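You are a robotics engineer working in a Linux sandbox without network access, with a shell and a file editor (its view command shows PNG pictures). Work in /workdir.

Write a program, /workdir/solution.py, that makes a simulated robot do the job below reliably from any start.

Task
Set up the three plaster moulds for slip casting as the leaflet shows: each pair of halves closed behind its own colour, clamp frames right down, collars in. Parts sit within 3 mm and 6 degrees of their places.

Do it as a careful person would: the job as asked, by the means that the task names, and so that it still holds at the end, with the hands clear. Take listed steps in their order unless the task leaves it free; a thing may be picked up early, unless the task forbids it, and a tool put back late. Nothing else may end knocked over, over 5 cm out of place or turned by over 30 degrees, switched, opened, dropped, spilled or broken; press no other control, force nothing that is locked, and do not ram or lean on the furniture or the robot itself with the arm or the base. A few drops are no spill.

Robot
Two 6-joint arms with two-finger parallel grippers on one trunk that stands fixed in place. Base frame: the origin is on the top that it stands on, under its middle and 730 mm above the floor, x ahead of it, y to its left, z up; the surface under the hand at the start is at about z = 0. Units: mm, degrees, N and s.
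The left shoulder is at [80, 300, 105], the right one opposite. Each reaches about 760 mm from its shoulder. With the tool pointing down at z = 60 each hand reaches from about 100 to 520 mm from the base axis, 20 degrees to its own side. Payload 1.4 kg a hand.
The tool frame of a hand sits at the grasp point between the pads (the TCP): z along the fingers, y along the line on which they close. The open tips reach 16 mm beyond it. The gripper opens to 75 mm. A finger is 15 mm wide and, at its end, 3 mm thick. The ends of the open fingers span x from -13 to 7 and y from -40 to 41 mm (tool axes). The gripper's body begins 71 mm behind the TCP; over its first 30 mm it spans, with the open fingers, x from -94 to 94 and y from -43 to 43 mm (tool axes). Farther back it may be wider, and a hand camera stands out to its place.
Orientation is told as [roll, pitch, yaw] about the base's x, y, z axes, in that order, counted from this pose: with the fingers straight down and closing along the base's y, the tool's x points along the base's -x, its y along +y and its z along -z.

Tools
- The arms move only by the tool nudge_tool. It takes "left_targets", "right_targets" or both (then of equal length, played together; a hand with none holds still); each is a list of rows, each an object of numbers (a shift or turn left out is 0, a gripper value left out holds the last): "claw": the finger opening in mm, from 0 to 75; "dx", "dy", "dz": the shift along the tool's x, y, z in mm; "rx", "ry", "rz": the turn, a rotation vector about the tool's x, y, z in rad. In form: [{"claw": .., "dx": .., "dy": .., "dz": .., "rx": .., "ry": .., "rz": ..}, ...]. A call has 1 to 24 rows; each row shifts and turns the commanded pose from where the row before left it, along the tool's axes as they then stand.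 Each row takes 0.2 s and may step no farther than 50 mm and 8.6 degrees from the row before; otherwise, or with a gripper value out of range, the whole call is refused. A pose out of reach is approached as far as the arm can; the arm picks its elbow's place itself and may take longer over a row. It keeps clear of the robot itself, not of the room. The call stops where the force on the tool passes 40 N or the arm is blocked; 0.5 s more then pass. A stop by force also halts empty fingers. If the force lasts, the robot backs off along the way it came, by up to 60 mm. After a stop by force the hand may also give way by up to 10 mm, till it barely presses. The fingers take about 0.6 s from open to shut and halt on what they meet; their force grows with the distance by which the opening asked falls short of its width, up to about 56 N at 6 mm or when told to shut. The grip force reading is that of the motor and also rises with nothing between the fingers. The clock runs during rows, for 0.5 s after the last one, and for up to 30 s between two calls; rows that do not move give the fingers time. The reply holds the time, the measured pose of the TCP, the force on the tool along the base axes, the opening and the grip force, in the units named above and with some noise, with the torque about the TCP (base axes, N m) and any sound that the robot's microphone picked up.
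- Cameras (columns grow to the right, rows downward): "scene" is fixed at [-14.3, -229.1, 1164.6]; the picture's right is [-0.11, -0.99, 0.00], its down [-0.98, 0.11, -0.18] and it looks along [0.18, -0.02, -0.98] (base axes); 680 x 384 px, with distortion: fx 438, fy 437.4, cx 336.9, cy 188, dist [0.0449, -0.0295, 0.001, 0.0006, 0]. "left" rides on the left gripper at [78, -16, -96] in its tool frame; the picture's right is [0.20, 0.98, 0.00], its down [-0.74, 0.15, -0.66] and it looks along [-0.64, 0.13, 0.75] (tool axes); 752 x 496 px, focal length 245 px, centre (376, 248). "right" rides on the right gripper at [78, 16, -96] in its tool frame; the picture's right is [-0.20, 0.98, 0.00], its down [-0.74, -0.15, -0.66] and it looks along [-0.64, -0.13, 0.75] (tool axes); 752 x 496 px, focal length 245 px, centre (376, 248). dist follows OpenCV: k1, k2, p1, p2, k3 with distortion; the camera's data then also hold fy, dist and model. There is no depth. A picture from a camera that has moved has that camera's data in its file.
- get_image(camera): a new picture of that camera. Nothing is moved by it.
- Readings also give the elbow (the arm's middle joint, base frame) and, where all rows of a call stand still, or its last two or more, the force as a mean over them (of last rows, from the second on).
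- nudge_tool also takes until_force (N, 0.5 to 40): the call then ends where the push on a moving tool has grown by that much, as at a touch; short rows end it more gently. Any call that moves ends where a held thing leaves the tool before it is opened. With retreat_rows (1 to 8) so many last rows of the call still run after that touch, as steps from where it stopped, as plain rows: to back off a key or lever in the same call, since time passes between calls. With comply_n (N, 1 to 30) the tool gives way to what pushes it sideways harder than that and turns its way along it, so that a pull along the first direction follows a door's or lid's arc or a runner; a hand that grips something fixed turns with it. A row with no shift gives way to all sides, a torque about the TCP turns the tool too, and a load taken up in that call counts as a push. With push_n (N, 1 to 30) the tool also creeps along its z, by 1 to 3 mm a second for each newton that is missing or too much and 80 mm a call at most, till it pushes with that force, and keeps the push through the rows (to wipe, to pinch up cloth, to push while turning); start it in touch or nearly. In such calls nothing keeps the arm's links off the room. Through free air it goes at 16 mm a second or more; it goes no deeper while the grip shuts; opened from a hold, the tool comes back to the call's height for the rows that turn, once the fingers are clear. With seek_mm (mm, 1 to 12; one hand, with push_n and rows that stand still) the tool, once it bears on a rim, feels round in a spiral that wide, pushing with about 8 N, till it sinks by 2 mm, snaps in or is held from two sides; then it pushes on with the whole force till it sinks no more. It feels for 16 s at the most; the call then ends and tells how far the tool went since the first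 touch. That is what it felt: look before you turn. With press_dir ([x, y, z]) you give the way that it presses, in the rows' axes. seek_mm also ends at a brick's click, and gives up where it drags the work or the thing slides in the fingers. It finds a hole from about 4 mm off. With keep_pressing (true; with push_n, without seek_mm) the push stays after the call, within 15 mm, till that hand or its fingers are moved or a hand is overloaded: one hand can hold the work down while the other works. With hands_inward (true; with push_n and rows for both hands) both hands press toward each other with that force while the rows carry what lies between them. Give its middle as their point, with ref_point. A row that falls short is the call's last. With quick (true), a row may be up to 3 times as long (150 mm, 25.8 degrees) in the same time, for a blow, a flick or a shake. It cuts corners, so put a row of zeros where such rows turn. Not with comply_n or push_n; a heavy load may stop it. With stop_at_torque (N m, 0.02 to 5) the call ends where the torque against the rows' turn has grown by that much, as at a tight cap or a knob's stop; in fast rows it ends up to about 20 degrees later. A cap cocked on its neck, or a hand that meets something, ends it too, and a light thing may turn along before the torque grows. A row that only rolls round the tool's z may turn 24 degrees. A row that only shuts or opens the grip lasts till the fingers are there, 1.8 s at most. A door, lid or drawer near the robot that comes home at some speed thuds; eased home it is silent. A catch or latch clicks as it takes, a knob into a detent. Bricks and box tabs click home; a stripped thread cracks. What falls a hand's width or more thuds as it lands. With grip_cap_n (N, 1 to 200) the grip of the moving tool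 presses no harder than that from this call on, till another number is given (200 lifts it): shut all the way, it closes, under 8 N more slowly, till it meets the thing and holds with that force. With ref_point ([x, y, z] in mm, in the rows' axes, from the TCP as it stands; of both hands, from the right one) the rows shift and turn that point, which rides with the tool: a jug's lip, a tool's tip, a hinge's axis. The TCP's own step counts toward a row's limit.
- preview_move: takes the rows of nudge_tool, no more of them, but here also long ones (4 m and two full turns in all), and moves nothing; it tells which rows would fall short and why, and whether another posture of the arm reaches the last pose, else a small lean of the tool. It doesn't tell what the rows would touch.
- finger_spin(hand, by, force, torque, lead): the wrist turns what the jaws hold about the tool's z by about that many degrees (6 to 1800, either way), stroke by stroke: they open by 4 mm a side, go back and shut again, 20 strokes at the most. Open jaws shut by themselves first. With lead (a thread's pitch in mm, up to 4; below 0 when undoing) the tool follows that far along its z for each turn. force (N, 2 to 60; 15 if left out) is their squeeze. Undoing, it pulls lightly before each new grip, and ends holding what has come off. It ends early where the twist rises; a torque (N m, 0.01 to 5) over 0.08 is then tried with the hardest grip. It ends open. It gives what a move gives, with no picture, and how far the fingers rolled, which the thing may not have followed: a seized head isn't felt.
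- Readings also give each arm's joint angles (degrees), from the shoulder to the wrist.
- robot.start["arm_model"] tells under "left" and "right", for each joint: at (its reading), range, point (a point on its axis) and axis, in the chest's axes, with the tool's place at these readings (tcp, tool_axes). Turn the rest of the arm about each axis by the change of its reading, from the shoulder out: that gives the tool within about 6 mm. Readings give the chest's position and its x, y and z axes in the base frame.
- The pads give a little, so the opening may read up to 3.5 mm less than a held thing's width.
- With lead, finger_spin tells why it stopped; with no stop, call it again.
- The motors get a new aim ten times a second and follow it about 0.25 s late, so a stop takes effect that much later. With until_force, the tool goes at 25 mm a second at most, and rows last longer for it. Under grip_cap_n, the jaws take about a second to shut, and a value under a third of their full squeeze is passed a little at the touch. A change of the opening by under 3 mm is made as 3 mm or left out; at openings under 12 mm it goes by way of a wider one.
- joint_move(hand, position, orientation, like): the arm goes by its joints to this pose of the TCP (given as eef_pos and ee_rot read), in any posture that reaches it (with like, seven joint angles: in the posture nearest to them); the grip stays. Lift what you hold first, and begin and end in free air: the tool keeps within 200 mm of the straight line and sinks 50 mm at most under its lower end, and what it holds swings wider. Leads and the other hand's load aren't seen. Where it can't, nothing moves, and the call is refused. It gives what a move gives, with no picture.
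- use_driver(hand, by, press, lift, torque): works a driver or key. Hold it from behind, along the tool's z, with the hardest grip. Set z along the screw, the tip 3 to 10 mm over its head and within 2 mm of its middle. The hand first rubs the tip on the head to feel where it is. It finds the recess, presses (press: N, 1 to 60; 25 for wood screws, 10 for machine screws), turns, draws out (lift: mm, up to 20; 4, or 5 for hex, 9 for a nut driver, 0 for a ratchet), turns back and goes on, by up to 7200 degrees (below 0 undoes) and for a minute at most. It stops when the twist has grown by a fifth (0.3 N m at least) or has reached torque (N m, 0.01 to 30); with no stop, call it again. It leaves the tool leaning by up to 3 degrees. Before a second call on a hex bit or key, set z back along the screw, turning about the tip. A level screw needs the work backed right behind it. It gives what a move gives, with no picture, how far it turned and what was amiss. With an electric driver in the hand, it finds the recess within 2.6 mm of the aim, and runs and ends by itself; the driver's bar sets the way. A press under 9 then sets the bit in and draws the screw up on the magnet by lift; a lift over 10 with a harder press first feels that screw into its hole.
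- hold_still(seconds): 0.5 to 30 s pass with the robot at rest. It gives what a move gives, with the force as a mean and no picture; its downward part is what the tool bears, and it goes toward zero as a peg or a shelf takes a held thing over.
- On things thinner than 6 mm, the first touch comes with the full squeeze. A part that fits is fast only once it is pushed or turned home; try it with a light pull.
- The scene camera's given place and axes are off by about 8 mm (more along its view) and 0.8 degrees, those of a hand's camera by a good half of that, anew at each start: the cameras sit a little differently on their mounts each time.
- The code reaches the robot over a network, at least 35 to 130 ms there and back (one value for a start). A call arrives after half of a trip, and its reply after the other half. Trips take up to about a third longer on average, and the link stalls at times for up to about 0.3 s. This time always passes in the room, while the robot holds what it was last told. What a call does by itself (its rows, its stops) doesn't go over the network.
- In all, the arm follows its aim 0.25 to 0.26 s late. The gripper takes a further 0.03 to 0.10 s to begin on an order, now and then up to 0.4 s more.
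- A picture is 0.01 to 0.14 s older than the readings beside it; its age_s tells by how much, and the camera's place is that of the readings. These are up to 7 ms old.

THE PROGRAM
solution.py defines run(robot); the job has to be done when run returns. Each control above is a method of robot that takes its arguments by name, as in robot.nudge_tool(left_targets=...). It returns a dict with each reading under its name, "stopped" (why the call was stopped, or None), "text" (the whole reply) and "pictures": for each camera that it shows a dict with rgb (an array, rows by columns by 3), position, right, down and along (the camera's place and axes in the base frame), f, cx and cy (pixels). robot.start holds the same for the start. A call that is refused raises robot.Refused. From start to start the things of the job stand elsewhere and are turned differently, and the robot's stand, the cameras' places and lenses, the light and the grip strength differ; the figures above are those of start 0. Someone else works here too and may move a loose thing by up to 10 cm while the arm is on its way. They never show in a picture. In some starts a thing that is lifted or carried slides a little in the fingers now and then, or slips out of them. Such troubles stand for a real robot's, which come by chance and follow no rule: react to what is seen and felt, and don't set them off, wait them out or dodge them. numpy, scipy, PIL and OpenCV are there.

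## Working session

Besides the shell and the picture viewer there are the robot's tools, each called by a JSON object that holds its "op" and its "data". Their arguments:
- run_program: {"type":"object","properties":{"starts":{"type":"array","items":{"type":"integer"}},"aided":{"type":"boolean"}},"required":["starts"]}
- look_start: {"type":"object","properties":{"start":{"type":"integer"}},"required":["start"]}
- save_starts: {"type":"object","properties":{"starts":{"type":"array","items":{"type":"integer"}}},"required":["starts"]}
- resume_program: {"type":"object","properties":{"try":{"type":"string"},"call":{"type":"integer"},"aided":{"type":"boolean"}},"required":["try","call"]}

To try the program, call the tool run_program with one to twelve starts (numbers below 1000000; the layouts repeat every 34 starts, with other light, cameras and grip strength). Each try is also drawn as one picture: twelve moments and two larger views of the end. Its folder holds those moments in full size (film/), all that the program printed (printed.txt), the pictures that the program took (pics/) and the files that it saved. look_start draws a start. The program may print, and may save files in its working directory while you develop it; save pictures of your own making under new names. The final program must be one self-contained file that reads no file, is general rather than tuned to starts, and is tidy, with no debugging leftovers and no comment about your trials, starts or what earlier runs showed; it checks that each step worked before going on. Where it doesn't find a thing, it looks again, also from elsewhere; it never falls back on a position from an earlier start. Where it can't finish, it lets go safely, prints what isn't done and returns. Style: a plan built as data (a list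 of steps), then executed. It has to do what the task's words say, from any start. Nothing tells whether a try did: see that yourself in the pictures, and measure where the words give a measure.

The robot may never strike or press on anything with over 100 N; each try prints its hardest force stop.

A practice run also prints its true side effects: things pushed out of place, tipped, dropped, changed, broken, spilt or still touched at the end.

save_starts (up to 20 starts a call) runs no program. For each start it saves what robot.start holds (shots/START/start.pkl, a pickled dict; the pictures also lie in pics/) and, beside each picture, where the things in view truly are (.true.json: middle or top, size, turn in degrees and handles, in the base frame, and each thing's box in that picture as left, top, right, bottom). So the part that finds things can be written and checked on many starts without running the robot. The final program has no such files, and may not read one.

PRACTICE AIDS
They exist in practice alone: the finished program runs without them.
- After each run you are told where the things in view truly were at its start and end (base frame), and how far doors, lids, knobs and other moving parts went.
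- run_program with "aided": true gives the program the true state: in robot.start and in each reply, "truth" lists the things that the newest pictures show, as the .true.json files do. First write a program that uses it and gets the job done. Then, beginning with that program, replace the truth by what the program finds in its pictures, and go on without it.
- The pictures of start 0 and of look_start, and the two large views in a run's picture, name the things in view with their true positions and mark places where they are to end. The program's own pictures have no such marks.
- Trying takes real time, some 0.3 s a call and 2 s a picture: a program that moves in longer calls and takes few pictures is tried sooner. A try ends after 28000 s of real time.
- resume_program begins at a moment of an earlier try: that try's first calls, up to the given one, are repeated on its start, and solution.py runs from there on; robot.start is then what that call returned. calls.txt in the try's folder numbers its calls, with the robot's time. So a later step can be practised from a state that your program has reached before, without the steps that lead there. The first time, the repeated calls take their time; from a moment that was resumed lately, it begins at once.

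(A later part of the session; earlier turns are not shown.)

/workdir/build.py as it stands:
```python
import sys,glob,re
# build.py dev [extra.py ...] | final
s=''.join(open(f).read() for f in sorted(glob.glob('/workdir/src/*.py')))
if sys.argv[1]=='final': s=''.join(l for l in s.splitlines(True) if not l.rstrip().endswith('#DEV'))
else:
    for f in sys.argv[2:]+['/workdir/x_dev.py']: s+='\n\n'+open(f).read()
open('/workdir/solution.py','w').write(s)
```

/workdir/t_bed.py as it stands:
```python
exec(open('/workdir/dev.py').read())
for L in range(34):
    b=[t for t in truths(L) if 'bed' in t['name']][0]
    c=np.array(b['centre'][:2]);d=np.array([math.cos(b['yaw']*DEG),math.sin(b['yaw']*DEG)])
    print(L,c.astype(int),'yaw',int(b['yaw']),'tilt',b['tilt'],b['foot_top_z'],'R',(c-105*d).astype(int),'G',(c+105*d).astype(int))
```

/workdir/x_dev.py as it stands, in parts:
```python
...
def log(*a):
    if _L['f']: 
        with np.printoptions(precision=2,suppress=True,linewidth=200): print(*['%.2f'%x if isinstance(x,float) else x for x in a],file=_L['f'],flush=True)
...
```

```bash
cd /workdir && grep -B26 -m1 "== RESULT foot of the red" /tmp/f105/log.txt | grep -v drive | cut -c1-170; cat x_one.py; python t_bed.py 2>&1 | cut -c1-110
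```

```text
aligned [1.1 0.1 -1.3 0.0 -0.1 -0.2]
closed 54.00 [1.1 0.0 -1.3 0.0 0.1 -0.2]
load 0.81 [0.0 -0.0 -0.0 0.0 0.0 -0.0]
look 46 bed:76 board:83 foot:57 frame:94 green:84 blue:76 frame:92
travel left [array([232., 288.,  64.])]
load 0.72 [0.0 -0.0 -0.0 0.0 -0.1 -0.0]
look 47 bed:80 board:99 colla:92
confirm 0.80 1
steer [2.3 -0.3 -7.8 -0.7 -1.6 -0.4] [ 0.24 -1.13  2.49 -3.07  0.17  0.46] 
load 0.73 [-0.0 -0.0 0.0 0.0 -0.0 0.0]
look 48 bed:79 board:99 colla:84
aligned [0.2 -0.3 0.0 -0.0 0.1 -0.0]
dip 9.10
load 0.66 [-0.0 0.0 0.0 0.0 -0.0 -0.0]
look 49 bed:83 board:99
sinking 0 [3.2 -1.1 -0.3 -0.6 -1.9 -0.0]
look 50 foot:74 bed:87 board:99 colla:97
confirm 0.74 0.86
== RESULT foot of the red mould [-1.0 -2.4 0.0 -0.1 -0.1 0.1] []
CAP=650
_stock=Job.take_stock
def _one(self):
    _stock(self)
    far={c:min(norm(apply(self.bed.pose,(x,0,0))[:2]-b) for b in ((0,0),(60,300),(60,-300))) for c,x in POCKETS.items()}
    c=min(far,key=far.get) if min(far.values())<165 else list(POCKETS)[int(self.bed.pose[0,3]*1000)%3]
    self.stages=[[s for s in st if s.colour==c] for st in self.stages]
Job.take_stock=_one
0 [ 108 -158] yaw 169 tilt 3 [0.0, 34.0] R [ 211 -178] G [   4 -137]
1 [204  26] yaw 126 tilt 0 [9.0, 27.0] R [265 -58] G [142 110]
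2 [243  45] yaw 6 tilt 0 [9.0, 27.0] R [138  34] G [347  55]
3 [230 183] yaw -89 tilt 0 [9.0, 27.0] R [228 287] G [231  78]
4 [287  85] yaw -173 tilt 0 [9.0, 27.0] R [391  97] G [182  72]
5 [271  62] yaw -81 tilt 0 [9.0, 27.0] R [254 165] G [287 -41]
6 [276 -39] yaw -24 tilt 0 [9.0, 27.0] R [180   3] G [371 -81]
7 [209  -5] yaw 50 tilt 0 [9.0, 27.0] R [141 -85] G [276  75]
8 [230   2] yaw 171 tilt 0 [9.0, 27.0] R [333 -14] G [126  18]
9 [282  10] yaw -5 tilt 0 [9.0, 27.0] R [177  19] G [386   0]
10 [265 -51] yaw -161 tilt 0 [9.0, 27.0] R [364 -16] G [165 -85]
11 [286 -53] yaw 87 tilt 0 [9.0, 27.0] R [ 280 -157] G [291  51]
12 [234 -61] yaw 144 tilt 0 [9.0, 27.0] R [ 318 -122] G [149   0]
13 [236 124] yaw 151 tilt 0 [9.0, 27.0] R [327  73] G [144 174]
14 [ 192 -122] yaw 172 tilt 0 [9.0, 27.0] R [ 295 -136] G [  88 -107]
15 [244 227] yaw -60 tilt 0 [9.0, 27.0] R [191 317] G [296 136]
16 [222  97] yaw 90 tilt 0 [9.0, 27.0] R [222  -8] G [222 202]
17 [288 185] yaw 49 tilt 0 [9.0, 27.0] R [219 105] G [356 264]
18 [296 171] yaw -180 tilt 0 [9.0, 27.0] R [401 171] G [191 171]
19 [236  65] yaw 17 tilt 0 [9.0, 27.0] R [135  34] G [336  95]
20 [245   6] yaw -164 tilt 0 [9.0, 27.0] R [345  34] G [144 -22]
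21 [269 124] yaw 167 tilt 0 [9.0, 27.0] R [371 100] G [166 147]
22 [267  43] yaw 7 tilt 0 [9.0, 27.0] R [162  30] G [371  55]
23 [163  29] yaw 81 tilt 5 [0.0, 31.0] R [146 -74] G [179 132]
24 [220 -75] yaw 141 tilt 0 [9.0, 27.0] R [ 301 -141] G [138  -8]
25 [255 -39] yaw 2 tilt 0 [9.0, 27.0] R [150 -42] G [359 -35]
26 [274  83] yaw -155 tilt 0 [9.0, 27.0] R [369 127] G [178  38]
27 [230 102] yaw 92 tilt 0 [9.0, 27.0] R [233  -2] G [226 206]
28 [191 125] yaw 171 tilt 0 [9.0, 27.0] R [294 108] G [ 87 141]
29 [235 167] yaw -174 tilt 0 [9.0, 27.0] R [339 177] G [130 156]
30 [ 296 -153] yaw -180 tilt 0 [9.0, 27.0] R [ 401 -153] G [ 191 -153]
31 [253  87] yaw -93 tilt 0 [9.0, 27.0] R [258 191] G [247 -17]
32 [280  24] yaw 40 tilt 0 [9.0, 27.0] R [199 -43] G [360  91]
33 [283  83] yaw 76 tilt 0 [9.0, 27.0] R [257 -18] G [308 184]
```

```bash
cd /workdir && echo "CAP=1900" > x_cap.py && python build.py dev x_cap.py && python lint.py | tail -4 && cp -r src old/v4
```

```text
unused local choose shapes
unused top: ['CAP', 'half_shape', 'pair_shape', 'run']
unused methods: []
long lines: [410, 963, 1226, 1275, 1283, 1343, 1421, 1591, 1594, 1680, 1706, 2184, 2321, 2455, 2458, 2461, 2462, 2468, 2469, 2471, 2479]
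```

{"op": "run_program", "data": {"starts": [34,47,48,57,62,35,36,38,39,52], "aided": true}}

```text
start 34: the program ran to its end; ended at 422 s after 315 calls; force stops 0; side effects: none; picture: runs/018_start34/film.png
truly, at the start (base frame, mm): casting bed middle [108.0, -158.0, 17.0], turned 169.0 degrees; mould foot middle [104.0, -34.0, 17.0], turned 43.0 degrees; short mould half middle [196.0, -37.0, 32.0], turned -105.0 degrees; short mould half middle [285.0, -539.0, 32.0], turned -91.0 degrees; clamp frame middle [184.0, -578.0, 17.0], turned -91.0 degrees; pouring collar middle [385.0, -131.0, 22.0], turned 4.0 degrees; mould foot middle [170.0, -659.0, 18.0], turned 78.0 degrees; tall mould half middle [192.0, -464.0, 44.0], turned -72.0 degrees; tall mould half middle [260.0, 139.0, 44.0], turned 10.0 degrees; clamp frame middle [386.0, -492.0, 17.0], turned -91.0 degrees; pouring collar middle [394.0, 23.0, 22.0], turned -91.0 degrees; mould foot middle [178.0, 159.0, 19.0], turned 15.0 degrees; medium mould half middle [308.0, -645.0, 38.0], turned 33.0 degrees; medium mould half middle [294.0, 43.0, 38.0], turned -91.0 degrees; clamp frame middle [384.0, -587.0, 17.0], turned -91.0 degrees; pouring collar middle [377.0, 111.0, 22.0], turned -68.0 degrees
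truly, at the end (base frame, mm): casting bed middle [108.0, -158.0, 17.0], turned 170.0 degrees; mould foot middle [106.0, -161.0, 31.0], turned 80.0 degrees; short mould half middle [192.0, -176.0, 64.0], turned 169.0 degrees; short mould half middle [220.0, -181.0, 66.0], turned -12.0 degrees; clamp frame middle [184.0, -578.0, 17.0], turned -91.0 degrees; pouring collar middle [385.0, -131.0, 22.0], turned 4.0 degrees; mould foot middle [3.0, -142.0, 25.0], turned 80.0 degrees; tall mould half middle [116.0, -163.0, 73.0], turned -9.0 degrees; tall mould half middle [260.0, 139.0, 44.0], turned 10.0 degrees; clamp frame middle [386.0, -492.0, 17.0], turned -91.0 degrees; pouring collar middle [394.0, 23.0, 22.0], turned -91.0 degrees; mould foot middle [209.0, -179.0, 36.0], turned -10.0 degrees; medium mould half middle [-12.0, -140.0, 60.0], turned 170.0 degrees; medium mould half middle [14.0, -144.0, 62.0], turned -10.0 degrees; clamp frame middle [384.0, -587.0, 17.0], turned -91.0 degrees; pouring collar middle [377.0, 111.0, 22.0], turned -68.0 degrees
Not done: right half of the blue mould, closed pair of the red mould, closed pair of the blue mould, closed pair of the green mould, frame of the red mould, frame of the blue mould, frame of the green mould, collar of the red mould, collar of the blue mould, collar of the green mould, check of the red mould, check of the blue mould, check of the green mould.

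start 47: the program ran to its end; ended at 1298 s after 506 calls; force stops 0; side effects: none; picture: runs/018_start47/film.png
truly, at the start (base frame, mm): casting bed middle [236.0, 124.0, 18.0], turned 151.0 degrees; mould foot middle [175.0, 359.0, 18.0], turned -127.0 degrees; short mould half middle [272.0, 393.0, 32.0], turned 16.0 degrees; short mould half middle [368.0, -279.0, 23.0], turned 78.0 degrees; clamp frame middle [255.0, -180.0, 17.0], turned -90.0 degrees; pouring collar middle [470.0, 271.0, 22.0], turned -61.0 degrees; mould foot middle [223.0, -43.0, 21.0], turned -10.0 degrees; tall mould half middle [373.0, -161.0, 44.0], turned -131.0 degrees; tall mould half middle [330.0, 538.0, 44.0], turned -170.0 degrees; clamp frame middle [455.0, -90.0, 17.0], turned -90.0 degrees; pouring collar middle [455.0, 425.0, 22.0], turned -90.0 degrees; mould foot middle [234.0, 541.0, 21.0], turned -142.0 degrees; medium mould half middle [239.0, -276.0, 34.0], turned 3.0 degrees; medium mould half middle [355.0, 443.0, 38.0], turned -90.0 degrees; clamp frame middle [455.0, -185.0, 17.0], turned -90.0 degrees; pouring collar middle [455.0, 500.0, 22.0], turned -90.0 degrees
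truly, at the end (base frame, mm): casting bed middle [237.0, 124.0, 18.0], turned 151.0 degrees; short mould half middle [272.0, 393.0, 32.0], turned 16.0 degrees; short mould half middle [368.0, -279.0, 23.0], turned 78.0 degrees; clamp frame middle [255.0, -180.0, 17.0], turned -90.0 degrees; pouring collar middle [470.0, 271.0, 22.0], turned -61.0 degrees; mould foot middle [235.0, 122.0, 32.0], turned -120.0 degrees; tall mould half middle [373.0, -161.0, 44.0], turned -131.0 degrees; tall mould half middle [330.0, 538.0, 44.0], turned -170.0 degrees; pouring collar middle [455.0, 425.0, 22.0], turned -90.0 degrees; mould foot middle [327.0, 71.0, 32.0], turned -29.0 degrees; medium mould half middle [239.0, -276.0, 34.0], turned 3.0 degrees; medium mould half middle [355.0, 443.0, 38.0], turned -90.0 degrees; clamp frame middle [455.0, -185.0, 17.0], turned -90.0 degrees; pouring collar middle [455.0, 500.0, 22.0], turned -90.0 degrees; rust red t-shirt middle [307.0, -447.0, 44.0], its own corners (two of the hem, then the upper outer ends) [[213.0, -455.0, 3.0], [317.0, -429.0, 2.0], [226.0, -576.0, 12.0], [238.0, -388.0, 1.0]], the middle of its top edge [417.0, -479.0, 5.0], 12% lying open; mould parts board middle [355.0, 150.0, 5.0], turned -90.0 degrees
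Not done: left half of the red mould, left half of the blue mould, left half of the green mould, right half of the red mould, right half of the blue mould, right half of the green mould, closed pair of the red mould, closed pair of the blue mould, closed pair of the green mould, frame of the red mould, frame of the blue mould, frame of the green mould, collar of the red mould, collar of the blue mould, collar of the green mould, check of the red mould, check of the blue mould, check of the green mould.

start 48: the program ran to its end; ended at 1278 s after 921 calls; force stops 0; side effects: none; picture: runs/018_start48/film.png
truly, at the start (base frame, mm): casting bed middle [192.0, -122.0, 18.0], turned 172.0 degrees; mould foot middle [175.0, 30.0, 18.0], turned -87.0 degrees; short mould half middle [269.0, 13.0, 32.0], turned 63.0 degrees; short mould half middle [330.0, -438.0, 32.0], turned -49.0 degrees; clamp frame middle [242.0, -521.0, 17.0], turned 24.0 degrees; pouring collar middle [442.0, -79.0, 22.0], turned -50.0 degrees; mould foot middle [176.0, -439.0, 18.0], turned -176.0 degrees; tall mould half middle [255.0, -652.0, 14.0], turned 120.0 degrees; tall mould half middle [355.0, 151.0, 44.0], turned -90.0 degrees; clamp frame middle [471.0, -463.0, 17.0], turned -177.0 degrees; pouring collar middle [448.0, 68.0, 22.0], turned -31.0 degrees; mould foot middle [167.0, 120.0, 17.0], turned 2.0 degrees; medium mould half middle [386.0, -610.0, 35.0], turned -119.0 degrees; medium mould half middle [355.0, 93.0, 38.0], turned -90.0 degrees; clamp frame middle [455.0, -535.0, 17.0], turned -90.0 degrees; pouring collar middle [455.0, 150.0, 22.0], turned -90.0 degrees
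truly, at the end (base frame, mm): casting bed middle [191.0, -123.0, 18.0], turned 171.0 degrees; mould foot middle [85.0, -109.0, 26.0], turned -99.0 degrees; short mould half middle [383.0, -228.0, 32.0], turned -139.0 degrees; short mould half middle [402.0, -211.0, 32.0], turned 41.0 degrees; clamp frame middle [116.0, 57.0, 8.0], turned -10.0 degrees; pouring collar middle [442.0, -79.0, 22.0], turned -50.0 degrees; mould foot middle [189.0, -127.0, 31.0], turned 171.0 degrees; tall mould half middle [131.0, -132.0, 60.0], turned 168.0 degrees; tall mould half middle [199.0, -130.0, 74.0], turned -14.0 degrees; clamp frame middle [280.0, -246.0, 17.0], turned 0.0 degrees; pouring collar middle [448.0, 68.0, 22.0], turned -31.0 degrees; mould foot middle [292.0, -143.0, 37.0], turned -9.0 degrees; medium mould half middle [66.0, -106.0, 60.0], turned 169.0 degrees; medium mould half middle [92.0, -111.0, 63.0], turned -11.0 degrees; clamp frame middle [247.0, -23.0, 17.0], turned -140.0 degrees; pouring collar middle [455.0, 150.0, 22.0], turned -90.0 degrees
Not done: left half of the blue mould, right half of the blue mould, closed pair of the red mould, closed pair of the blue mould, closed pair of the green mould, frame of the red mould, frame of the blue mould, frame of the green mould, collar of the red mould, collar of the blue mould, collar of the green mould, check of the red mould, check of the blue mould, check of the green mould.

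start 57: the program ran to its end; ended at 1665 s after 1092 calls; force stops 0; side effects: none; picture: runs/018_start57/film.png
truly, at the start (base frame, mm): casting bed middle [163.0, 29.0, 16.0], turned 81.0 degrees; mould foot middle [255.0, 235.0, 21.0], turned -90.0 degrees; short mould half middle [294.0, 77.0, 32.0], turned -75.0 degrees; short mould half middle [380.0, -243.0, 32.0], turned 4.0 degrees; clamp frame middle [255.0, -330.0, 17.0], turned -90.0 degrees; pouring collar middle [455.0, 200.0, 22.0], turned -90.0 degrees; mould foot middle [267.0, -212.0, 21.0], turned 47.0 degrees; tall mould half middle [254.0, -436.0, 35.0], turned -123.0 degrees; tall mould half middle [319.0, 451.0, 14.0], turned -98.0 degrees; clamp frame middle [455.0, -240.0, 17.0], turned -90.0 degrees; pouring collar middle [455.0, 275.0, 22.0], turned -90.0 degrees; mould foot middle [191.0, 376.0, 21.0], turned -153.0 degrees; medium mould half middle [411.0, -446.0, 14.0], turned 76.0 degrees; medium mould half middle [513.0, 312.0, 38.0], turned 11.0 degrees; clamp frame middle [455.0, -335.0, 17.0], turned -90.0 degrees; pouring collar middle [437.0, 360.0, 22.0], turned -179.0 degrees
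truly, at the end (base frame, mm): casting bed middle [162.0, 29.0, 15.0], turned 81.0 degrees; mould foot middle [157.0, 29.0, 28.0], turned 171.0 degrees; short mould half middle [137.0, -87.0, 56.0], turned -98.0 degrees; short mould half middle [140.0, -62.0, 57.0], turned 82.0 degrees; clamp frame middle [151.0, 29.0, 91.0], turned 81.0 degrees; pouring collar middle [149.0, 30.0, 110.0], turned -102.0 degrees; mould foot middle [141.0, -74.0, 27.0], turned 81.0 degrees; tall mould half middle [151.0, 15.0, 70.0], turned -99.0 degrees; tall mould half middle [155.0, 42.0, 70.0], turned 81.0 degrees; clamp frame middle [137.0, -75.0, 65.0], turned -8.0 degrees; pouring collar middle [167.0, 133.0, 99.0], turned -99.0 degrees; mould foot middle [175.0, 133.0, 30.0], turned -9.0 degrees; medium mould half middle [174.0, 146.0, 66.0], turned 81.0 degrees; medium mould half middle [169.0, 120.0, 65.0], turned -99.0 degrees; clamp frame middle [170.0, 133.0, 80.0], turned 171.0 degrees; pouring collar middle [136.0, -74.0, 84.0], turned 173.0 degrees
All three moulds are set up.

start 62: the program ran to its end; ended at 1849 s after 1407 calls; force stops 0; side effects: none; picture: runs/018_start62/film.png
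truly, at the start (base frame, mm): casting bed middle [191.0, 125.0, 18.0], turned 171.0 degrees; mould foot middle [248.0, 277.0, 21.0], turned -90.0 degrees; short mould half middle [348.0, 276.0, 32.0], turned 90.0 degrees; short mould half middle [332.0, -255.0, 32.0], turned 27.0 degrees; clamp frame middle [252.0, -288.0, 17.0], turned -90.0 degrees; pouring collar middle [455.0, 148.0, 22.0], turned -36.0 degrees; mould foot middle [171.0, -221.0, 18.0], turned 117.0 degrees; tall mould half middle [277.0, -170.0, 44.0], turned 104.0 degrees; tall mould half middle [361.0, 438.0, 44.0], turned 30.0 degrees; clamp frame middle [451.0, -197.0, 17.0], turned -90.0 degrees; pouring collar middle [448.0, 318.0, 22.0], turned -90.0 degrees; mould foot middle [165.0, 325.0, 17.0], turned -90.0 degrees; medium mould half middle [395.0, -426.0, 29.0], turned -152.0 degrees; medium mould half middle [347.0, 336.0, 38.0], turned -90.0 degrees; clamp frame middle [452.0, -292.0, 17.0], turned -90.0 degrees; pouring collar middle [447.0, 393.0, 22.0], turned -90.0 degrees
truly, at the end (base frame, mm): casting bed middle [189.0, 125.0, 18.0], turned 172.0 degrees; mould foot middle [291.0, 106.0, 32.0], turned 172.0 degrees; short mould half middle [303.0, 103.0, 61.0], turned -9.0 degrees; short mould half middle [277.0, 107.0, 61.0], turned 171.0 degrees; clamp frame middle [87.0, 138.0, 82.0], turned -100.0 degrees; pouring collar middle [290.0, 104.0, 89.0], turned -132.0 degrees; mould foot middle [187.0, 122.0, 31.0], turned 82.0 degrees; tall mould half middle [175.0, 123.0, 73.0], turned 172.0 degrees; tall mould half middle [201.0, 119.0, 73.0], turned -8.0 degrees; clamp frame middle [290.0, 105.0, 70.0], turned -9.0 degrees; pouring collar middle [85.0, 138.0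, 101.0], turned -87.0 degrees; mould foot middle [84.0, 137.0, 31.0], turned 82.0 degrees; medium mould half middle [-4.0, 155.0, 25.0], turned -21.0 degrees; medium mould half middle [98.0, 135.0, 67.0], turned -10.0 degrees; clamp frame middle [188.0, 122.0, 94.0], turned -98.0 degrees; pouring collar middle [190.0, 122.0, 113.0], turned 143.0 degrees
Not done: frame of the red mould, frame of the green mould.

start 35: the program ran to its end; ended at 1901 s after 1364 calls; force stops 0; side effects: none; picture: runs/018_start35/film.png
truly, at the start (base frame, mm): casting bed middle [204.0, 26.0, 18.0], turned 126.0 degrees; mould foot middle [247.0, 233.0, 21.0], turned 15.0 degrees; short mould half middle [361.0, 276.0, 32.0], turned -59.0 degrees; short mould half middle [356.0, -174.0, 32.0], turned -139.0 degrees; clamp frame middle [255.0, -280.0, 17.0], turned -90.0 degrees; pouring collar middle [455.0, 250.0, 22.0], turned -90.0 degrees; mould foot middle [338.0, -337.0, 21.0], turned -92.0 degrees; tall mould half middle [120.0, -178.0, 35.0], turned -105.0 degrees; tall mould half middle [368.0, 465.0, 41.0], turned -130.0 degrees; clamp frame middle [463.0, -177.0, 17.0], turned 100.0 degrees; pouring collar middle [455.0, 325.0, 22.0], turned -90.0 degrees; mould foot middle [174.0, 425.0, 18.0], turned 10.0 degrees; medium mould half middle [199.0, -366.0, 35.0], turned -33.0 degrees; medium mould half middle [339.0, 354.0, 38.0], turned 121.0 degrees; clamp frame middle [455.0, -285.0, 17.0], turned -90.0 degrees; pouring collar middle [442.0, 420.0, 22.0], turned 51.0 degrees
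truly, at the end (base frame, mm): casting bed middle [205.0, 26.0, 18.0], turned 126.0 degrees; mould foot middle [202.0, 24.0, 31.0], turned -144.0 degrees; short mould half middle [256.0, -51.0, 61.0], turned 127.0 degrees; short mould half middle [271.0, -71.0, 61.0], turned -53.0 degrees; clamp frame middle [201.0, 24.0, 94.0], turned 126.0 degrees; pouring collar middle [455.0, 250.0, 22.0], turned -90.0 degrees; tall mould half middle [194.0, 35.0, 73.0], turned 126.0 degrees; tall mould half middle [209.0, 14.0, 73.0], turned -54.0 degrees; clamp frame middle [264.0, -60.0, 70.0], turned 127.0 degrees; pouring collar middle [455.0, 325.0, 22.0], turned -90.0 degrees; mould foot middle [139.0, 109.0, 31.0], turned -144.0 degrees; medium mould half middle [131.0, 118.0, 67.0], turned 127.0 degrees; medium mould half middle [147.0, 98.0, 67.0], turned -53.0 degrees; clamp frame middle [138.0, 108.0, 82.0], turned -143.0 degrees; pouring collar middle [221.0, -144.0, 22.0], turned 8.0 degrees; rust red t-shirt middle [307.0, -547.0, 44.0], its own corners (two of the hem, then the upper outer ends) [[213.0, -555.0, 3.0], [317.0, -529.0, 2.0], [226.0, -676.0, 12.0], [238.0, -488.0, 1.0]], the middle of its top edge [417.0, -579.0, 5.0], 12% lying open
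CRASH

start 36: the program ran to its end; ended at 1196 s after 885 calls; force stops 0; side effects: none; picture: runs/018_start36/film.png
truly, at the start (base frame, mm): casting bed middle [243.0, 45.0, 18.0], turned 6.0 degrees; mould foot middle [260.0, 215.0, 21.0], turned 141.0 degrees; short mould half middle [166.0, 159.0, 29.0], turned -57.0 degrees; short mould half middle [266.0, -266.0, 32.0], turned 169.0 degrees; clamp frame middle [249.0, -345.0, 17.0], turned -90.0 degrees; pouring collar middle [469.0, 107.0, 22.0], turned 59.0 degrees; mould foot middle [187.0, -245.0, 21.0], turned -116.0 degrees; tall mould half middle [150.0, -375.0, 39.0], turned 67.0 degrees; tall mould half middle [334.0, 425.0, 14.0], turned -113.0 degrees; clamp frame middle [464.0, -271.0, 17.0], turned 105.0 degrees; pouring collar middle [450.0, 259.0, 22.0], turned -90.0 degrees; mould foot middle [197.0, 329.0, 21.0], turned 147.0 degrees; medium mould half middle [285.0, -447.0, 29.0], turned -127.0 degrees; medium mould half middle [552.0, 382.0, 15.0], turned -164.0 degrees; clamp frame middle [449.0, -351.0, 17.0], turned -90.0 degrees; pouring collar middle [446.0, 345.0, 22.0], turned -156.0 degrees
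truly, at the end (base frame, mm): casting bed middle [243.0, 44.0, 18.0], turned 6.0 degrees; mould foot middle [243.0, 47.0, 31.0], turned 96.0 degrees; short mould half middle [150.0, 36.0, 61.0], turned 7.0 degrees; short mould half middle [125.0, 33.0, 61.0], turned -173.0 degrees; clamp frame middle [137.0, 35.0, 70.0], turned 97.0 degrees; pouring collar middle [244.0, 46.0, 113.0], turned 36.0 degrees; mould foot middle [347.0, 58.0, 32.0], turned 6.0 degrees; tall mould half middle [256.0, 48.0, 73.0], turned 7.0 degrees; tall mould half middle [230.0, 45.0, 73.0], turned -172.0 degrees; clamp frame middle [347.0, 57.0, 82.0], turned -173.0 degrees; pouring collar middle [137.0, 34.0, 89.0], turned 55.0 degrees; mould foot middle [138.0, 36.0, 31.0], turned 96.0 degrees; medium mould half middle [334.0, 55.0, 67.0], turned -173.0 degrees; medium mould half middle [360.0, 59.0, 67.0], turned 7.0 degrees; clamp frame middle [243.0, 46.0, 94.0], turned -83.0 degrees; pouring collar middle [347.0, 58.0, 101.0], turned 122.0 degrees
All three moulds are set up.

start 38: the program ran to its end; ended at 865 s after 539 calls; force stops 0; side effects: none; picture: runs/018_start38/film.png
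truly, at the start (base frame, mm): casting bed middle [287.0, 85.0, 18.0], turned -173.0 degrees; mould foot middle [183.0, 330.0, 19.0], turned -136.0 degrees; short mould half middle [133.0, 201.0, 23.0], turned -133.0 degrees; short mould half middle [75.0, -99.0, 23.0], turned -101.0 degrees; clamp frame middle [255.0, -230.0, 17.0], turned -90.0 degrees; pouring collar middle [466.0, 231.0, 22.0], turned 145.0 degrees; mould foot middle [165.0, -262.0, 17.0], turned -106.0 degrees; tall mould half middle [293.0, -369.0, 35.0], turned -79.0 degrees; tall mould half middle [351.0, 496.0, 44.0], turned -36.0 degrees; clamp frame middle [455.0, -140.0, 17.0], turned -90.0 degrees; pouring collar middle [455.0, 375.0, 22.0], turned -90.0 degrees; mould foot middle [180.0, 480.0, 19.0], turned -62.0 degrees; medium mould half middle [412.0, -358.0, 29.0], turned -97.0 degrees; medium mould half middle [301.0, 357.0, 38.0], turned 6.0 degrees; clamp frame middle [455.0, -235.0, 17.0], turned -90.0 degrees; pouring collar middle [447.0, 459.0, 22.0], turned 103.0 degrees
truly, at the end (base frame, mm): casting bed middle [287.0, 85.0, 18.0], turned -173.0 degrees; mould foot middle [287.0, 82.0, 32.0], turned 97.0 degrees; short mould half middle [133.0, 201.0, 23.0], turned -133.0 degrees; short mould half middle [403.0, 96.0, 61.0], turned 7.0 degrees; clamp frame middle [255.0, -230.0, 17.0], turned -90.0 degrees; pouring collar middle [466.0, 231.0, 22.0], turned 145.0 degrees; mould foot middle [182.0, 69.0, 32.0], turned -173.0 degrees; tall mould half middle [274.0, 80.0, 73.0], turned -173.0 degrees; tall mould half middle [301.0, 84.0, 73.0], turned 7.0 degrees; clamp frame middle [455.0, -140.0, 17.0], turned -90.0 degrees; pouring collar middle [455.0, 375.0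, 22.0], turned -90.0 degrees; mould foot middle [391.0, 94.0, 32.0], turned -173.0 degrees; medium mould half middle [170.0, 67.0, 67.0], turned -173.0 degrees; medium mould half middle [197.0, 71.0, 67.0], turned 7.0 degrees; clamp frame middle [455.0, -235.0, 17.0], turned -90.0 degrees; pouring collar middle [447.0, 459.0, 22.0], turned 103.0 degrees
Not done: right half of the red mould, closed pair of the red mould, closed pair of the blue mould, closed pair of the green mould, frame of the red mould, frame of the blue mould, frame of the green mould, collar of the red mould, collar of the blue mould, collar of the green mould, check of the red mould, check of the blue mould, check of the green mould.

start 39: the program ran to its end; ended at 1273 s after 932 calls; force stops 0; side effects: none; picture: runs/018_start39/film.png
truly, at the start (base frame, mm): casting bed middle [271.0, 62.0, 18.0], turned -81.0 degrees; mould foot middle [168.0, 284.0, 17.0], turned 37.0 degrees; short mould half middle [355.0, 284.0, 32.0], turned 90.0 degrees; short mould half middle [377.0, -260.0, 32.0], turned 29.0 degrees; clamp frame middle [275.0, -286.0, 17.0], turned -171.0 degrees; pouring collar middle [465.0, 257.0, 22.0], turned -96.0 degrees; mould foot middle [244.0, -165.0, 21.0], turned 160.0 degrees; tall mould half middle [72.0, -157.0, 35.0], turned 48.0 degrees; tall mould half middle [355.0, 401.0, 44.0], turned -90.0 degrees; clamp frame middle [455.0, -190.0, 17.0], turned -90.0 degrees; pouring collar middle [455.0, 325.0, 22.0], turned -90.0 degrees; mould foot middle [230.0, 445.0, 21.0], turned 28.0 degrees; medium mould half middle [316.0, -423.0, 29.0], turned -107.0 degrees; medium mould half middle [355.0, 343.0, 38.0], turned -90.0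 degrees; clamp frame middle [455.0, -285.0, 17.0], turned -90.0 degrees; pouring collar middle [458.0, 418.0, 22.0], turned 33.0 degrees
truly, at the end (base frame, mm): casting bed middle [271.0, 61.0, 18.0], turned -81.0 degrees; mould foot middle [274.0, 62.0, 31.0], turned 10.0 degrees; short mould half middle [254.0, 178.0, 61.0], turned 100.0 degrees; short mould half middle [258.0, 153.0, 61.0], turned -81.0 degrees; clamp frame middle [256.0, 165.0, 70.0], turned 10.0 degrees; pouring collar middle [256.0, 165.0, 89.0], turned -144.0 degrees; mould foot middle [291.0, -43.0, 32.0], turned 99.0 degrees; tall mould half middle [277.0, 48.0, 73.0], turned -80.0 degrees; tall mould half middle [272.0, 74.0, 73.0], turned 100.0 degrees; clamp frame middle [275.0, 61.0, 94.0], turned -80.0 degrees; pouring collar middle [274.0, 61.0, 113.0], turned -61.0 degrees; mould foot middle [257.0, 165.0, 32.0], turned -81.0 degrees; medium mould half middle [292.0, -55.0, 67.0], turned -81.0 degrees; medium mould half middle [288.0, -30.0, 67.0], turned 99.0 degrees; clamp frame middle [289.0, -42.0, 82.0], turned -81.0 degrees; pouring collar middle [291.0, -43.0, 101.0], turned -78.0 degrees
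All three moulds are set up.

start 52: the program ran to its end; ended at 306 s after 217 calls; force stops 0; side effects: none; picture: runs/018_start52/film.png
truly, at the start (base frame, mm): casting bed middle [296.0, 171.0, 18.0], turned -180.0 degrees; mould foot middle [157.0, 337.0, 16.0], turned 72.0 degrees; short mould half middle [228.0, 426.0, 32.0], turned 95.0 degrees; short mould half middle [164.0, -154.0, 28.0], turned 44.0 degrees; clamp frame middle [255.0, -130.0, 17.0], turned -90.0 degrees; pouring collar middle [455.0, 400.0, 22.0], turned -90.0 degrees; mould foot middle [251.0, -3.0, 21.0], turned 22.0 degrees; tall mould half middle [130.0, 24.0, 35.0], turned -16.0 degrees; tall mould half middle [315.0, 561.0, 44.0], turned -67.0 degrees; clamp frame middle [455.0, -40.0, 17.0], turned -90.0 degrees; pouring collar middle [453.0, 529.0, 22.0], turned -101.0 degrees; mould foot middle [224.0, 560.0, 21.0], turned 75.0 degrees; medium mould half middle [304.0, -255.0, 29.0], turned 1.0 degrees; medium mould half middle [351.0, 460.0, 38.0], turned -87.0 degrees; clamp frame middle [464.0, -118.0, 17.0], turned 167.0 degrees; pouring collar middle [442.0, 593.0, 22.0], turned -74.0 degrees
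truly, at the end (base frame, mm): casting bed middle [296.0, 171.0, 18.0], turned -180.0 degrees; mould foot middle [157.0, 337.0, 16.0], turned 72.0 degrees; short mould half middle [228.0, 426.0, 32.0], turned 94.0 degrees; short mould half middle [164.0, -154.0, 28.0], turned 44.0 degrees; clamp frame middle [255.0, -130.0, 17.0], turned -90.0 degrees; pouring collar middle [455.0, 400.0, 22.0], turned -90.0 degrees; mould foot middle [401.0, 169.0, 32.0], turned -90.0 degrees; tall mould half middle [130.0, 24.0, 35.0], turned -16.0 degrees; tall mould half middle [315.0, 561.0, 44.0], turned -67.0 degrees; clamp frame middle [455.0, -40.0, 17.0], turned -90.0 degrees; pouring collar middle [453.0, 529.0, 22.0], turned -101.0 degrees; mould foot middle [296.0, 168.0, 32.0], turned -180.0 degrees; medium mould half middle [304.0, -255.0, 29.0], turned 1.0 degrees; medium mould half middle [351.0, 460.0, 38.0], turned -87.0 degrees; pouring collar middle [442.0, 593.0, 22.0], turned -74.0 degrees; rust red t-shirt middle [307.0, -397.0, 44.0], its own corners (two of the hem, then the upper outer ends) [[213.0, -405.0, 3.0], [317.0, -379.0, 2.0], [226.0, -526.0, 12.0], [238.0, -338.0, 1.0]], the middle of its top edge [417.0, -429.0, 5.0], 12% lying open
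Not done: foot of the green mould, left half of the red mould, left half of the blue mould, left half of the green mould, right half of the red mould, right half of the blue mould, right half of the green mould, closed pair of the red mould, closed pair of the blue mould, closed pair of the green mould, frame of the red mould, frame of the blue mould, frame of the green mould, collar of the red mould, collar of the blue mould, collar of the green mould, check of the red mould, check of the blue mould, check of the green mould.
```

```bash
cd /workdir
for s in 34 47 52 38; do echo "--- $s"; grep "==" runs/018_start$s/log.txt | grep -v "RESULT\|SEEN" | cut -c1-110 | uniq -c | awk '{$1=($1>1?$1"x":"");print}' | tail -32; done
```

```text
--- 34
 == SCENE missing []
 == DO foot of the green mould right True 0.80 [ 180. -663. 14.] 10 False
 == shun right [ 110. -161. 45.]
 == shun right [ 107. -161. 45.]
 == DO foot of the blue mould right True 5.00 [106. -33. 16.] 10 False
 == DO foot of the red mould left True 3.20 [178. 161. 19.] 30 False
 == DO left half of the blue mould right True 1.00 [ 200. -464. 45.] 0 False
 == DO left half of the green mould right True 4.40 [295. 45. 38.] 10 False
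 == DO left half of the red mould right True 0.00 [ 293. -537. 33.] 0 False
 == DO right half of the green mould right True 1.10 [ 318. -641. 40.] 0 False
 == DO right half of the red mould right True 2.00 [197. -36. 32.] 10 False
12x == TROUBLE there is no way to do the right half of the blue mould
 == END cpu 87.23
--- 47
 == SCENE missing []
 == DO left half of the red mould left True 0.30 [280. 389. 32.] 10 False
 == TROUBLE the red half is not where it was
 == LOST red half [280. 389. 32.]
 == SCENE missing []
 == DO left half of the red mould left True 0.30 [280. 389. 32.] 10 False
 == TROUBLE the red half is not where it was
 == LOST red half [280. 390. 32.]
 == SCENE missing []
 == DO left half of the red mould left True 0.30 [280. 389. 32.] 10 False
 == TROUBLE the red half is not where it was
 == LOST red half [280. 390. 32.]
 == SCENE missing []
 == DO left half of the red mould left True 0.30 [280. 389. 32.] 10 False
 == TROUBLE the red half is not where it was
 == LOST red half [280. 389. 32.]
 == SCENE missing []
 == DO left half of the red mould left True 0.30 [280. 389. 32.] 10 False
 == TROUBLE the red half is not where it was
 == LOST red half [280. 389. 32.]
 == SCENE missing []
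 == DO left half of the red mould left True 0.30 [280. 389. 32.] 10 False
 == TROUBLE the red half is not where it was
 == LOST red half [280. 389. 32.]
 == SCENE missing []
 == DO left half of the red mould left True 0.30 [280. 389. 32.] 10 False
 == TROUBLE the red half is not where it was
 == LOST red half [280. 389. 32.]
 == SCENE missing []
 == DO left half of the red mould left True 0.30 [280. 389. 32.] 10 False
 == TROUBLE the red half is not where it was
 == END cpu 708.74
--- 52
 == SCENE missing ['foot']
 == SCENE missing []
 == DO foot of the red mould left True 0.00 [239. -1. 21.] 0 False
 == SLID [-0.5 -0.1 2.5 0.0 -3.3 -0.1]
 == DO foot of the blue mould left True 0.00 [209. 562. 20.] 0 False
 == SLID [-0.8 0.0 4.9 -0.1 -3.1 -0.0]
 == DO foot of the green mould left True 9.00 [143. 339. 16.] 30 False
 == TROUBLE the left arm was stopped: out of reach
 == DO foot of the green mould left True 11.50 [143. 339. 16.] 30 False
 == TROUBLE the left arm was stopped: out of reach
 == DO foot of the green mould left False 12.10 [143. 339. 16.] 45 False
 == TROUBLE the left arm was stopped: out of reach
 == DO foot of the green mould left True 14.00 [143. 339. 16.] 30 False
 == TROUBLE the left arm was stopped: out of reach
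 == DO foot of the green mould left False 14.60 [143. 339. 16.] 45 False
 == TROUBLE the left arm was stopped: out of reach
 == DO foot of the green mould left True 16.40 [143. 339. 16.] 30 False
 == TROUBLE the left arm was stopped: out of reach
 == DO foot of the green mould left False 17.10 [143. 339. 16.] 45 False
 == TROUBLE the left arm was stopped: out of reach
 == DO foot of the green mould left True 18.90 [143. 339. 16.] 30 False
 == TROUBLE the left arm was stopped: out of reach
 == DO foot of the green mould left False 19.60 [143. 339. 16.] 45 False
 == TROUBLE the left arm was stopped: out of reach
 == DO foot of the green mould left True 21.40 [143. 339. 16.] 30 False
 == TROUBLE the left arm was stopped: out of reach
 == DO foot of the green mould left False 22.00 [143. 339. 16.] 45 False
 == TROUBLE the left arm was stopped: out of reach
 == DO foot of the green mould left True 23.90 [143. 339. 16.] 30 False
 == TROUBLE the left arm was stopped: out of reach
 == END cpu 81.13
--- 38
 == DO right half of the green mould right True 1.00 [ 483. -330. 29.] 0 False
 == SLID [-2.2 -0.0 4.0 -0.1 -3.3 0.3]
 == DO right half of the red mould left True 8.30 [127. 200. 23.] 10 False
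 == TROUBLE the left arm was stopped: out of reach
 == shun left [121. 194. 26.]
 == DO right half of the red mould left False 10.70 [126. 199. 23.] 30 False
 == TROUBLE the left arm was stopped: out of reach
 == shun left [125. 199. 26.]
2x == shun left [127. 201. 26.]
 == DO right half of the red mould right False 13.20 [126. 200. 23.] 20 False
 == TROUBLE the right arm was stopped: out of reach
 == DO right half of the red mould left False 13.30 [125. 200. 24.] 30 False
 == TROUBLE the left arm was stopped: out of reach
 == DO right half of the red mould right False 13.60 [126. 200. 24.] 50 False
 == TROUBLE the right arm was stopped: out of reach
 == DO right half of the red mould left False 13.90 [125. 200. 23.] 30 False
 == TROUBLE the left arm was stopped: out of reach
 == shun left [130. 204. 24.]
 == DO right half of the red mould right False 14.30 [126. 200. 23.] 50 False
 == TROUBLE the right arm was stopped: out of reach
 == DO right half of the red mould left False 14.60 [125. 200. 23.] 10 True
 == TROUBLE the left arm was stopped: out of reach
 == shun left [127. 198. 26.]
 == DO right half of the red mould left False 14.90 [126. 200. 23.] 50 False
 == TROUBLE the left arm was stopped: out of reach
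 == DO right half of the red mould right False 15.70 [126. 200. 23.] 20 False
 == TROUBLE the right arm was stopped: out of reach
 == DO right half of the red mould left False 15.70 [126. 200. 24.] 22 True
 == TROUBLE the left arm was stopped: out of reach
 == DO right half of the red mould left False 15.80 [126. 200. 24.] 30 False
 == TROUBLE the left arm was stopped: out of reach
 == END cpu 245.35
```

```bash
cd /workdir && for s in 57 62 35 48 36 39; do echo "--- $s"; grep "==" runs/018_start$s/log.txt | grep -v "RESULT\|SEEN\|SCENE" | sed 's/ of the / /; s/ mould//; s/== //; s/ False$//' | cut -c1-90 | awk '/^DO/{d=$0;next}{if(d){print d;d=""};print "   "$0}' | uniq -c | awk '{$1=($1>1?$1"x":"");print}' | head -60; done
```

```text
--- 57
 DO right half red right True 0.40 [ 393. -240. 33.] 10
 TROUBLE the red half is not where it was
 LOST red half [ 393. -240. 33.]
 DO right half green left True 5.50 [ 284. -224. 23.] 40
 TROUBLE there is no free way
 LOST green half [ 282. -224. 98.]
 DO right half green right False 8.60 [ 279. -245. 24.] 50
 SLID [-0.1 0.2 -0.3 -0.2 1.1 0.2]
 SLID [-9.0 -0.2 3.7 0.2 -5.4 -0.1]
 DO closed pair red right True 0.10 [147. -77. 56.] 0
 SLID [-3.0 0.1 5.7 -0.2 0.5 0.1]
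 DO closed pair blue left True 0.50 [162. 29. 71.] 10
 SLID [-2.6 -0.6 5.7 0.6 0.5 -0.1]
 DO frame red right True 0.30 [ 468. -236. 16.] 10
 SLID [0.4 -0.0 4.9 0.4 -3.7 0.4]
 DO collar green left True 0.30 [457. 280. 24.] 10
 UNDO collar blue
 DO collar blue left True 3.30 [157. 27. 109.] 10
 UNDO collar blue
 DO collar blue left True 3.30 [157. 26. 108.] 10
 END cpu 404.62
--- 62
 DO foot red left True 0.00 [244. 277. 20.] 0
 shun right [ 165. -220. 31.]
 DO foot blue left True 8.80 [161. 326. 16.] 40
 TROUBLE the left arm was stopped: out of reach
 shun right [ 163. -217. 32.]
 DO foot blue left True 0.00 [228. -85. 21.] 0
 shun left [ 78. 141. 47.]
 DO foot green left True 16.60 [162. 326. 17.] 30
 TROUBLE the left arm was stopped: out of reach
 DO foot green left False 17.90 [162. 327. 17.] 40
 TROUBLE there is no free way
 DO closed pair red left True 0.30 [292. 107. 60.] 10
 SLID [-6.4 -0.6 3.4 0.5 -1.6 0.1]
 DO closed pair blue left True 0.80 [188. 125. 73.] 10
 SLID [-1.1 -0.5 4.0 0.2 1.6 0.1]
 DO collar green left True 0.80 [444. 320. 22.] 10
 TROUBLE the collar green does not go in
 PUT AWAY [116. -28. 0.]
 LOST collar [115. -26. 13.]
 DO collar green left True 0.80 [116. -25. 13.] 10
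 UNDO closed pair green
 DO collar green left True 0.80 [227. 224. 22.] 10
 UNDO closed pair green
 DO collar green left True 0.70 [227. 223. 21.] 10
 END cpu 295.63
--- 35
 LOST blue half [ 111. -179. 47.]
 DO foot red right True 0.00 [ 338. -335. 21.] 0
 TROUBLE the bed is not where it was
 LOST bed [221. 28. 18.]
 PUT AWAY [116. -28. 0.]
 LOST foot [119. -28. 12.]
 DO right half red right True 0.90 [368. -1. 32.] 10
 LOST collar [471. 247. 22.]
 DO closed pair red right True 0.30 [271. -59. 62.] 10
 TROUBLE the red pair is not where it was
 SPLIT red
 UNDO right half red
 DO closed pair red right True 0.30 [271. -61. 62.] 10
 SLID [-4.1 -0.6 6.0 0.7 -0.8 -0.2]
 DO frame blue right True 1.30 [ 468. -180. 17.] 20
 SLID [6.9 -0.3 -7.0 0.2 -0.2 0.6]
 DO collar red left True 1.20 [462. 417. 22.] 20
 UNDO frame red
 DO collar red right True 0.30 [ 228. -139. 23.] 10
 UNDO closed pair red
 DO frame red right True 0.30 [342. 29. 16.] 10
 UNDO closed pair red
 TROUBLE the frame red does not go in
 PUT AWAY [340. 28. 9.]
 LOST frame [340. 28. 17.]
 UNDO closed pair blue
 DO closed pair red right True 2.80 [269. -59. 64.] 30
 SLID [-5.1 0.3 6.1 -0.7 -0.5 0.0]
 DO frame blue left True 1.20 [342. 28. 16.] 20
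 SLID [5.5 -0.1 2.9 0.2 14.0 -0.1]
 DO collar red right True 0.30 [ 226. -142. 23.] 10
 CRASH Traceback (most recent call last):
 END cpu 323.90
--- 48
 DO foot red right True 0.10 [170. 118. 18.] 0
 SLID [-1.1 -0.1 4.3 0.1 -4.3 -0.1]
 DO left half green left True 1.50 [358. 88. 38.] 10
 SLID [-1.8 0.1 -1.2 -0.4 -0.3 -0.0]
 DO right half blue right True 0.60 [ 117. -616. 35.] 0
 TROUBLE the right arm was stopped: stopped in row 7 (right hand): the held thing left the
 PUT AWAY [ 129. -611. 0.]
 SLID [-2.8 -0.2 28.3 0.1 -1.6 0.0]
 LOST blue half [ 115. -610. 35.]
 DO closed pair blue right True 0.30 [ 191. -128. 73.] 10
 SLID [-2.0 0.2 4.1 -0.3 1.1 0.6]
 DO closed pair green right True 1.00 [ 88. -111. 62.] 0
 SLID [-2.4 0.0 4.1 -0.2 0.8 -0.0]
 UNDO closed pair green
 DO closed pair green right True 1.10 [ 85. -115. 66.] 0
 SLID [-3.8 0.0 4.9 -0.3 0.6 0.4]
 DO frame green right True 1.10 [ 243. -526. 16.] 0
 SLID [-0.5 -0.3 3.1 0.7 -2.2 0.2]
 DO frame blue right True 0.60 [ 458. -541. 16.] 10
 SLID [0.3 -0.2 4.4 0.6 -2.6 0.4]
 SLID [-1.3 0.6 0.6 -1.2 -5.5 -0.7]
 SLID [-2.2 -0.3 -0.5 0.1 -10.9 0.4]
 SLID [-1.4 -0.0 -0.2 -0.1 -6.2 0.0]
 UNDO closed pair blue
 TROUBLE the frame blue does not go in
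 PUT AWAY [256. -28. 9.]
 SPLIT blue
 UNDO right half blue
 UNDO left half blue
 LOST frame [251. -26. 38.]
 LOST blue half [ 174. -128. 73.]
 UNDO closed pair green
 UNDO closed pair red
 DO red pair right False 0.10 [ 292. -148. 68.] 0
8x TROUBLE there is no way to do the left half blue
 END cpu 243.59
--- 36
 DO left half blue left True 0.20 [340. 336. 44.] 0
 shun right [ 139. -378. 54.]
 DO right half blue right False 12.50 [ 143. -376. 40.] 40
 TROUBLE the right arm was stopped: out of reach
 DO right half blue right False 15.20 [ 142. -377. 41.] 40
 TROUBLE the right arm was stopped: out of reach
 DO right half blue right False 17.30 [ 142. -377. 41.] 20 True
 TROUBLE the blue half slipped out
 LOST blue half [ 151. -378. 79.]
 DO right half blue right False 11.20 [ 142. -374. 38.] 30
 TROUBLE the right arm was stopped: out of reach
 shun right [ 141. -375. 52.]
 DO right half blue right False 13.70 [ 142. -373. 38.] 30
 TROUBLE the right arm was stopped: out of reach
 DO closed pair red left True 0.10 [128. 32. 61.] 0
 SLID [-2.8 -0.5 4.8 0.7 0.5 -0.0]
 DO closed pair blue left True 0.30 [233. 47. 73.] 10
 SLID [-1.5 -1.1 4.0 0.8 1.6 -0.4]
 DO closed pair green left True 0.80 [339. 56. 65.] 10
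 SLID [-4.0 -0.5 3.3 0.4 0.1 -0.3]
 DO frame red right True 0.30 [ 240. -349. 17.] 10
 SLID [0.8 0.1 0.4 0.1 1.5 -0.1]
 DO collar red left True 0.30 [442. 257. 22.] 10
 END cpu 209.13
--- 39
 DO foot red left True 0.00 [219. 451. 20.] 0
 SLID [0.0 -0.2 1.1 -0.0 -1.4 -0.2]
 DO foot blue left True 8.10 [158. 288. 17.] 30
 TROUBLE the left arm was stopped: out of reach
 DO foot blue left True 8.90 [158. 288. 18.] 40
 TROUBLE the foot slipped out
 LOST foot [168. 297. 114.]
 DO left half red left True 0.00 [345. 291. 32.] 0
 TROUBLE the red half is not where it was
 LOST red half [345. 291. 32.]
 DO left half blue left True 0.20 [344. 406. 44.] 0
 SLID [-2.4 -0.2 4.1 0.1 -3.9 -0.1]
 DO right half green left True 0.50 [ 115. -115. 29.] 10
 SLID [-0.4 0.1 -3.0 -0.4 0.2 -0.0]
 DO closed pair blue left True 0.70 [265. 69. 73.] 10
 SLID [-5.0 -0.5 4.2 0.2 -0.6 -0.6]
 DO frame blue right True 2.10 [ 452. -183. 16.] 20
 SLID [2.2 0.2 1.9 -0.1 5.4 -0.3]
 DO frame red left True 0.30 [ 116. -115. 8.] 10
 SLID [0.9 -0.1 2.6 -0.6 -1.6 -0.3]
 DO collar green left True 1.20 [448. 425. 22.] 20
 UNDO frame green
 DO collar green left True 1.30 [368. -29. 22.] 10
 END cpu 190.75
```

```bash
cd /workdir && grep -B14 -m1 "== TROUBLE" runs/018_start52/log.txt | cut -c1-620; grep -h "out of reach" runs/018_start*/log.txt | grep drive | sed 's/.*\] //' | sed 's/[0-9.]\+/N/g' | cut -c1-330 | sort | uniq -c | sort -rn | head; grep -h "^preview" runs/018_start*/log.txt | sed 's/[0-9.]\+/N/g' | cut -c1-300 | sort | uniq -c | sort -rn | head -8
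```

```text
  drive l 2 t191.5 F [ 0  0 -1] w55.2 behind [-0.1  0.1  0.1 -0.2  0.  -0. ] h [0 0 0 0 0 0] 
  drive l 4 t193.1 F [ 0  1 -1] w71.3 behind [-0.1  0.1  0.1 -0.2  0.  -0. ] h [0 0 0 0 0 0] 
  drive l 7 t195.1 F [ 0  0 -2] w71.3 behind [ 0.1 -0.9 -0.6  0.7  0.   0.4] h [ 1 -1 -1  1  0  1] 
look 51 foot:94 bed:81 board:99 foot:79 blue:86
confirm 0.95 0.97
== RESULT foot of the blue mould [0.6 -0.0 -0.9 0.3 -0.2 0.1] []
preview left hand would fall short: row 8, 9, 10, 11, 12, 13, 14, 15, 16, 17, 22, 23, 24 (row 8: joint 4 at its end (1 is at the shoulder); short by 12.0 mm and 7.0 degrees; no clear posture reaches the last pose from here; it does with the tool turned by [-7.0, 13.0, 4.0] degrees about the base axes)
== DO foot of the green mould left True 9.00 [143. 339.  16.] 30 False
travel left [array([294., 156., 170.]), array([156., 333., 170.]), array([156., 333.,  92.])]
  drive l 22 t201.3 F [0 0 1] w71.3 behind [ 0.1  0.5  0.5 -0.2 -0.7 -0.4] h [ 1  1  1 -1 -1 -1] 
look 52 foot:92 bed:85 board:95 red:91 blue:86
confirm 0.92 1.23
steer [-0.5 1.8 -38.9 0.0 0.8 -0.1] [ 0.45  3.77  6.82 -9.86 -0.25  0.53] 
  drive l 6 t202.3 F [0 0 1] w71.3 behind [ 0.6  3.9  6.7 -9.3 -0.9  1.1] h [0 0 0 0 0 0] left hand out of reach, approached as far as the arm can: row 1 (row 1: the arm would meet the robot's body; short by 4.0 mm and 0.0 degrees)
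== TROUBLE the left arm was stopped: out of reach
     25 left hand out of reach, approached as far as the arm can: row N (row N: the arm would meet the robot's body; short by N mm and N degrees)
      9 right hand out of reach, approached as far as the arm can: row N (row N: the arm would meet the robot's body; short by N mm and N degrees)
      7 preview right hand would fall short: row N, N, N, N, N, N, N, N, N, N, N (row N: the arm would meet the robot's body; short by N mm and N degrees; another posture of the arm reaches the last pose)
      5 preview left hand would fall short: row N, N, N, N, N, N, N, N, N, N, N, N, N, N, N (row N: joint N at its end (N is at the shoulder); short by N mm and N degrees; no clear posture reaches the last pose from here; it does with the tool turned by [-N, N, N] degrees about the base axes)
      5 preview left hand would fall short: row N, N, N, N, N, N, N, N, N, N, N, N, N (row N: the arm would meet the other arm; short by N mm and N degrees; no clear posture reaches the last pose from here; it does with the tool turned by [-N, -N, N] degrees about the base axes)
      4 preview right hand would fall short: row N, N, N, N, N, N, N, N, N, N (row N: the arm would meet the other arm; short by N mm and N degrees; no clear posture reaches the last pose from here)
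      4 preview left hand would fall short: row N, N, N, N, N, N, N, N, N, N, N, N (row N: the arm would meet the robot's body; short by N mm and N degrees; no clear posture reaches the last pose from here)
      4 preview left hand would fall short: row N, N, N, N, N, N, N, N, N, N, N, N (row N: joint N at its end (N is at the shoulder); short by N mm and N degrees; no clear posture reaches the last pose from here; it does with the tool turned by [-N, N, N] degrees about the base axes)
      4 preview left hand would fall short: row N, N, N, N, N, N, N, N, N (row N: the arm would meet the other arm; short by N mm and N degrees; no clear posture reaches the last pose from here)
      3 preview left hand would fall short: row N, N, N, N, N, N, N, N, N, N, N, N, N, N (row N: the arm would meet the other arm; short by N mm and N degrees; no clear posture reaches the last pose from here)
```

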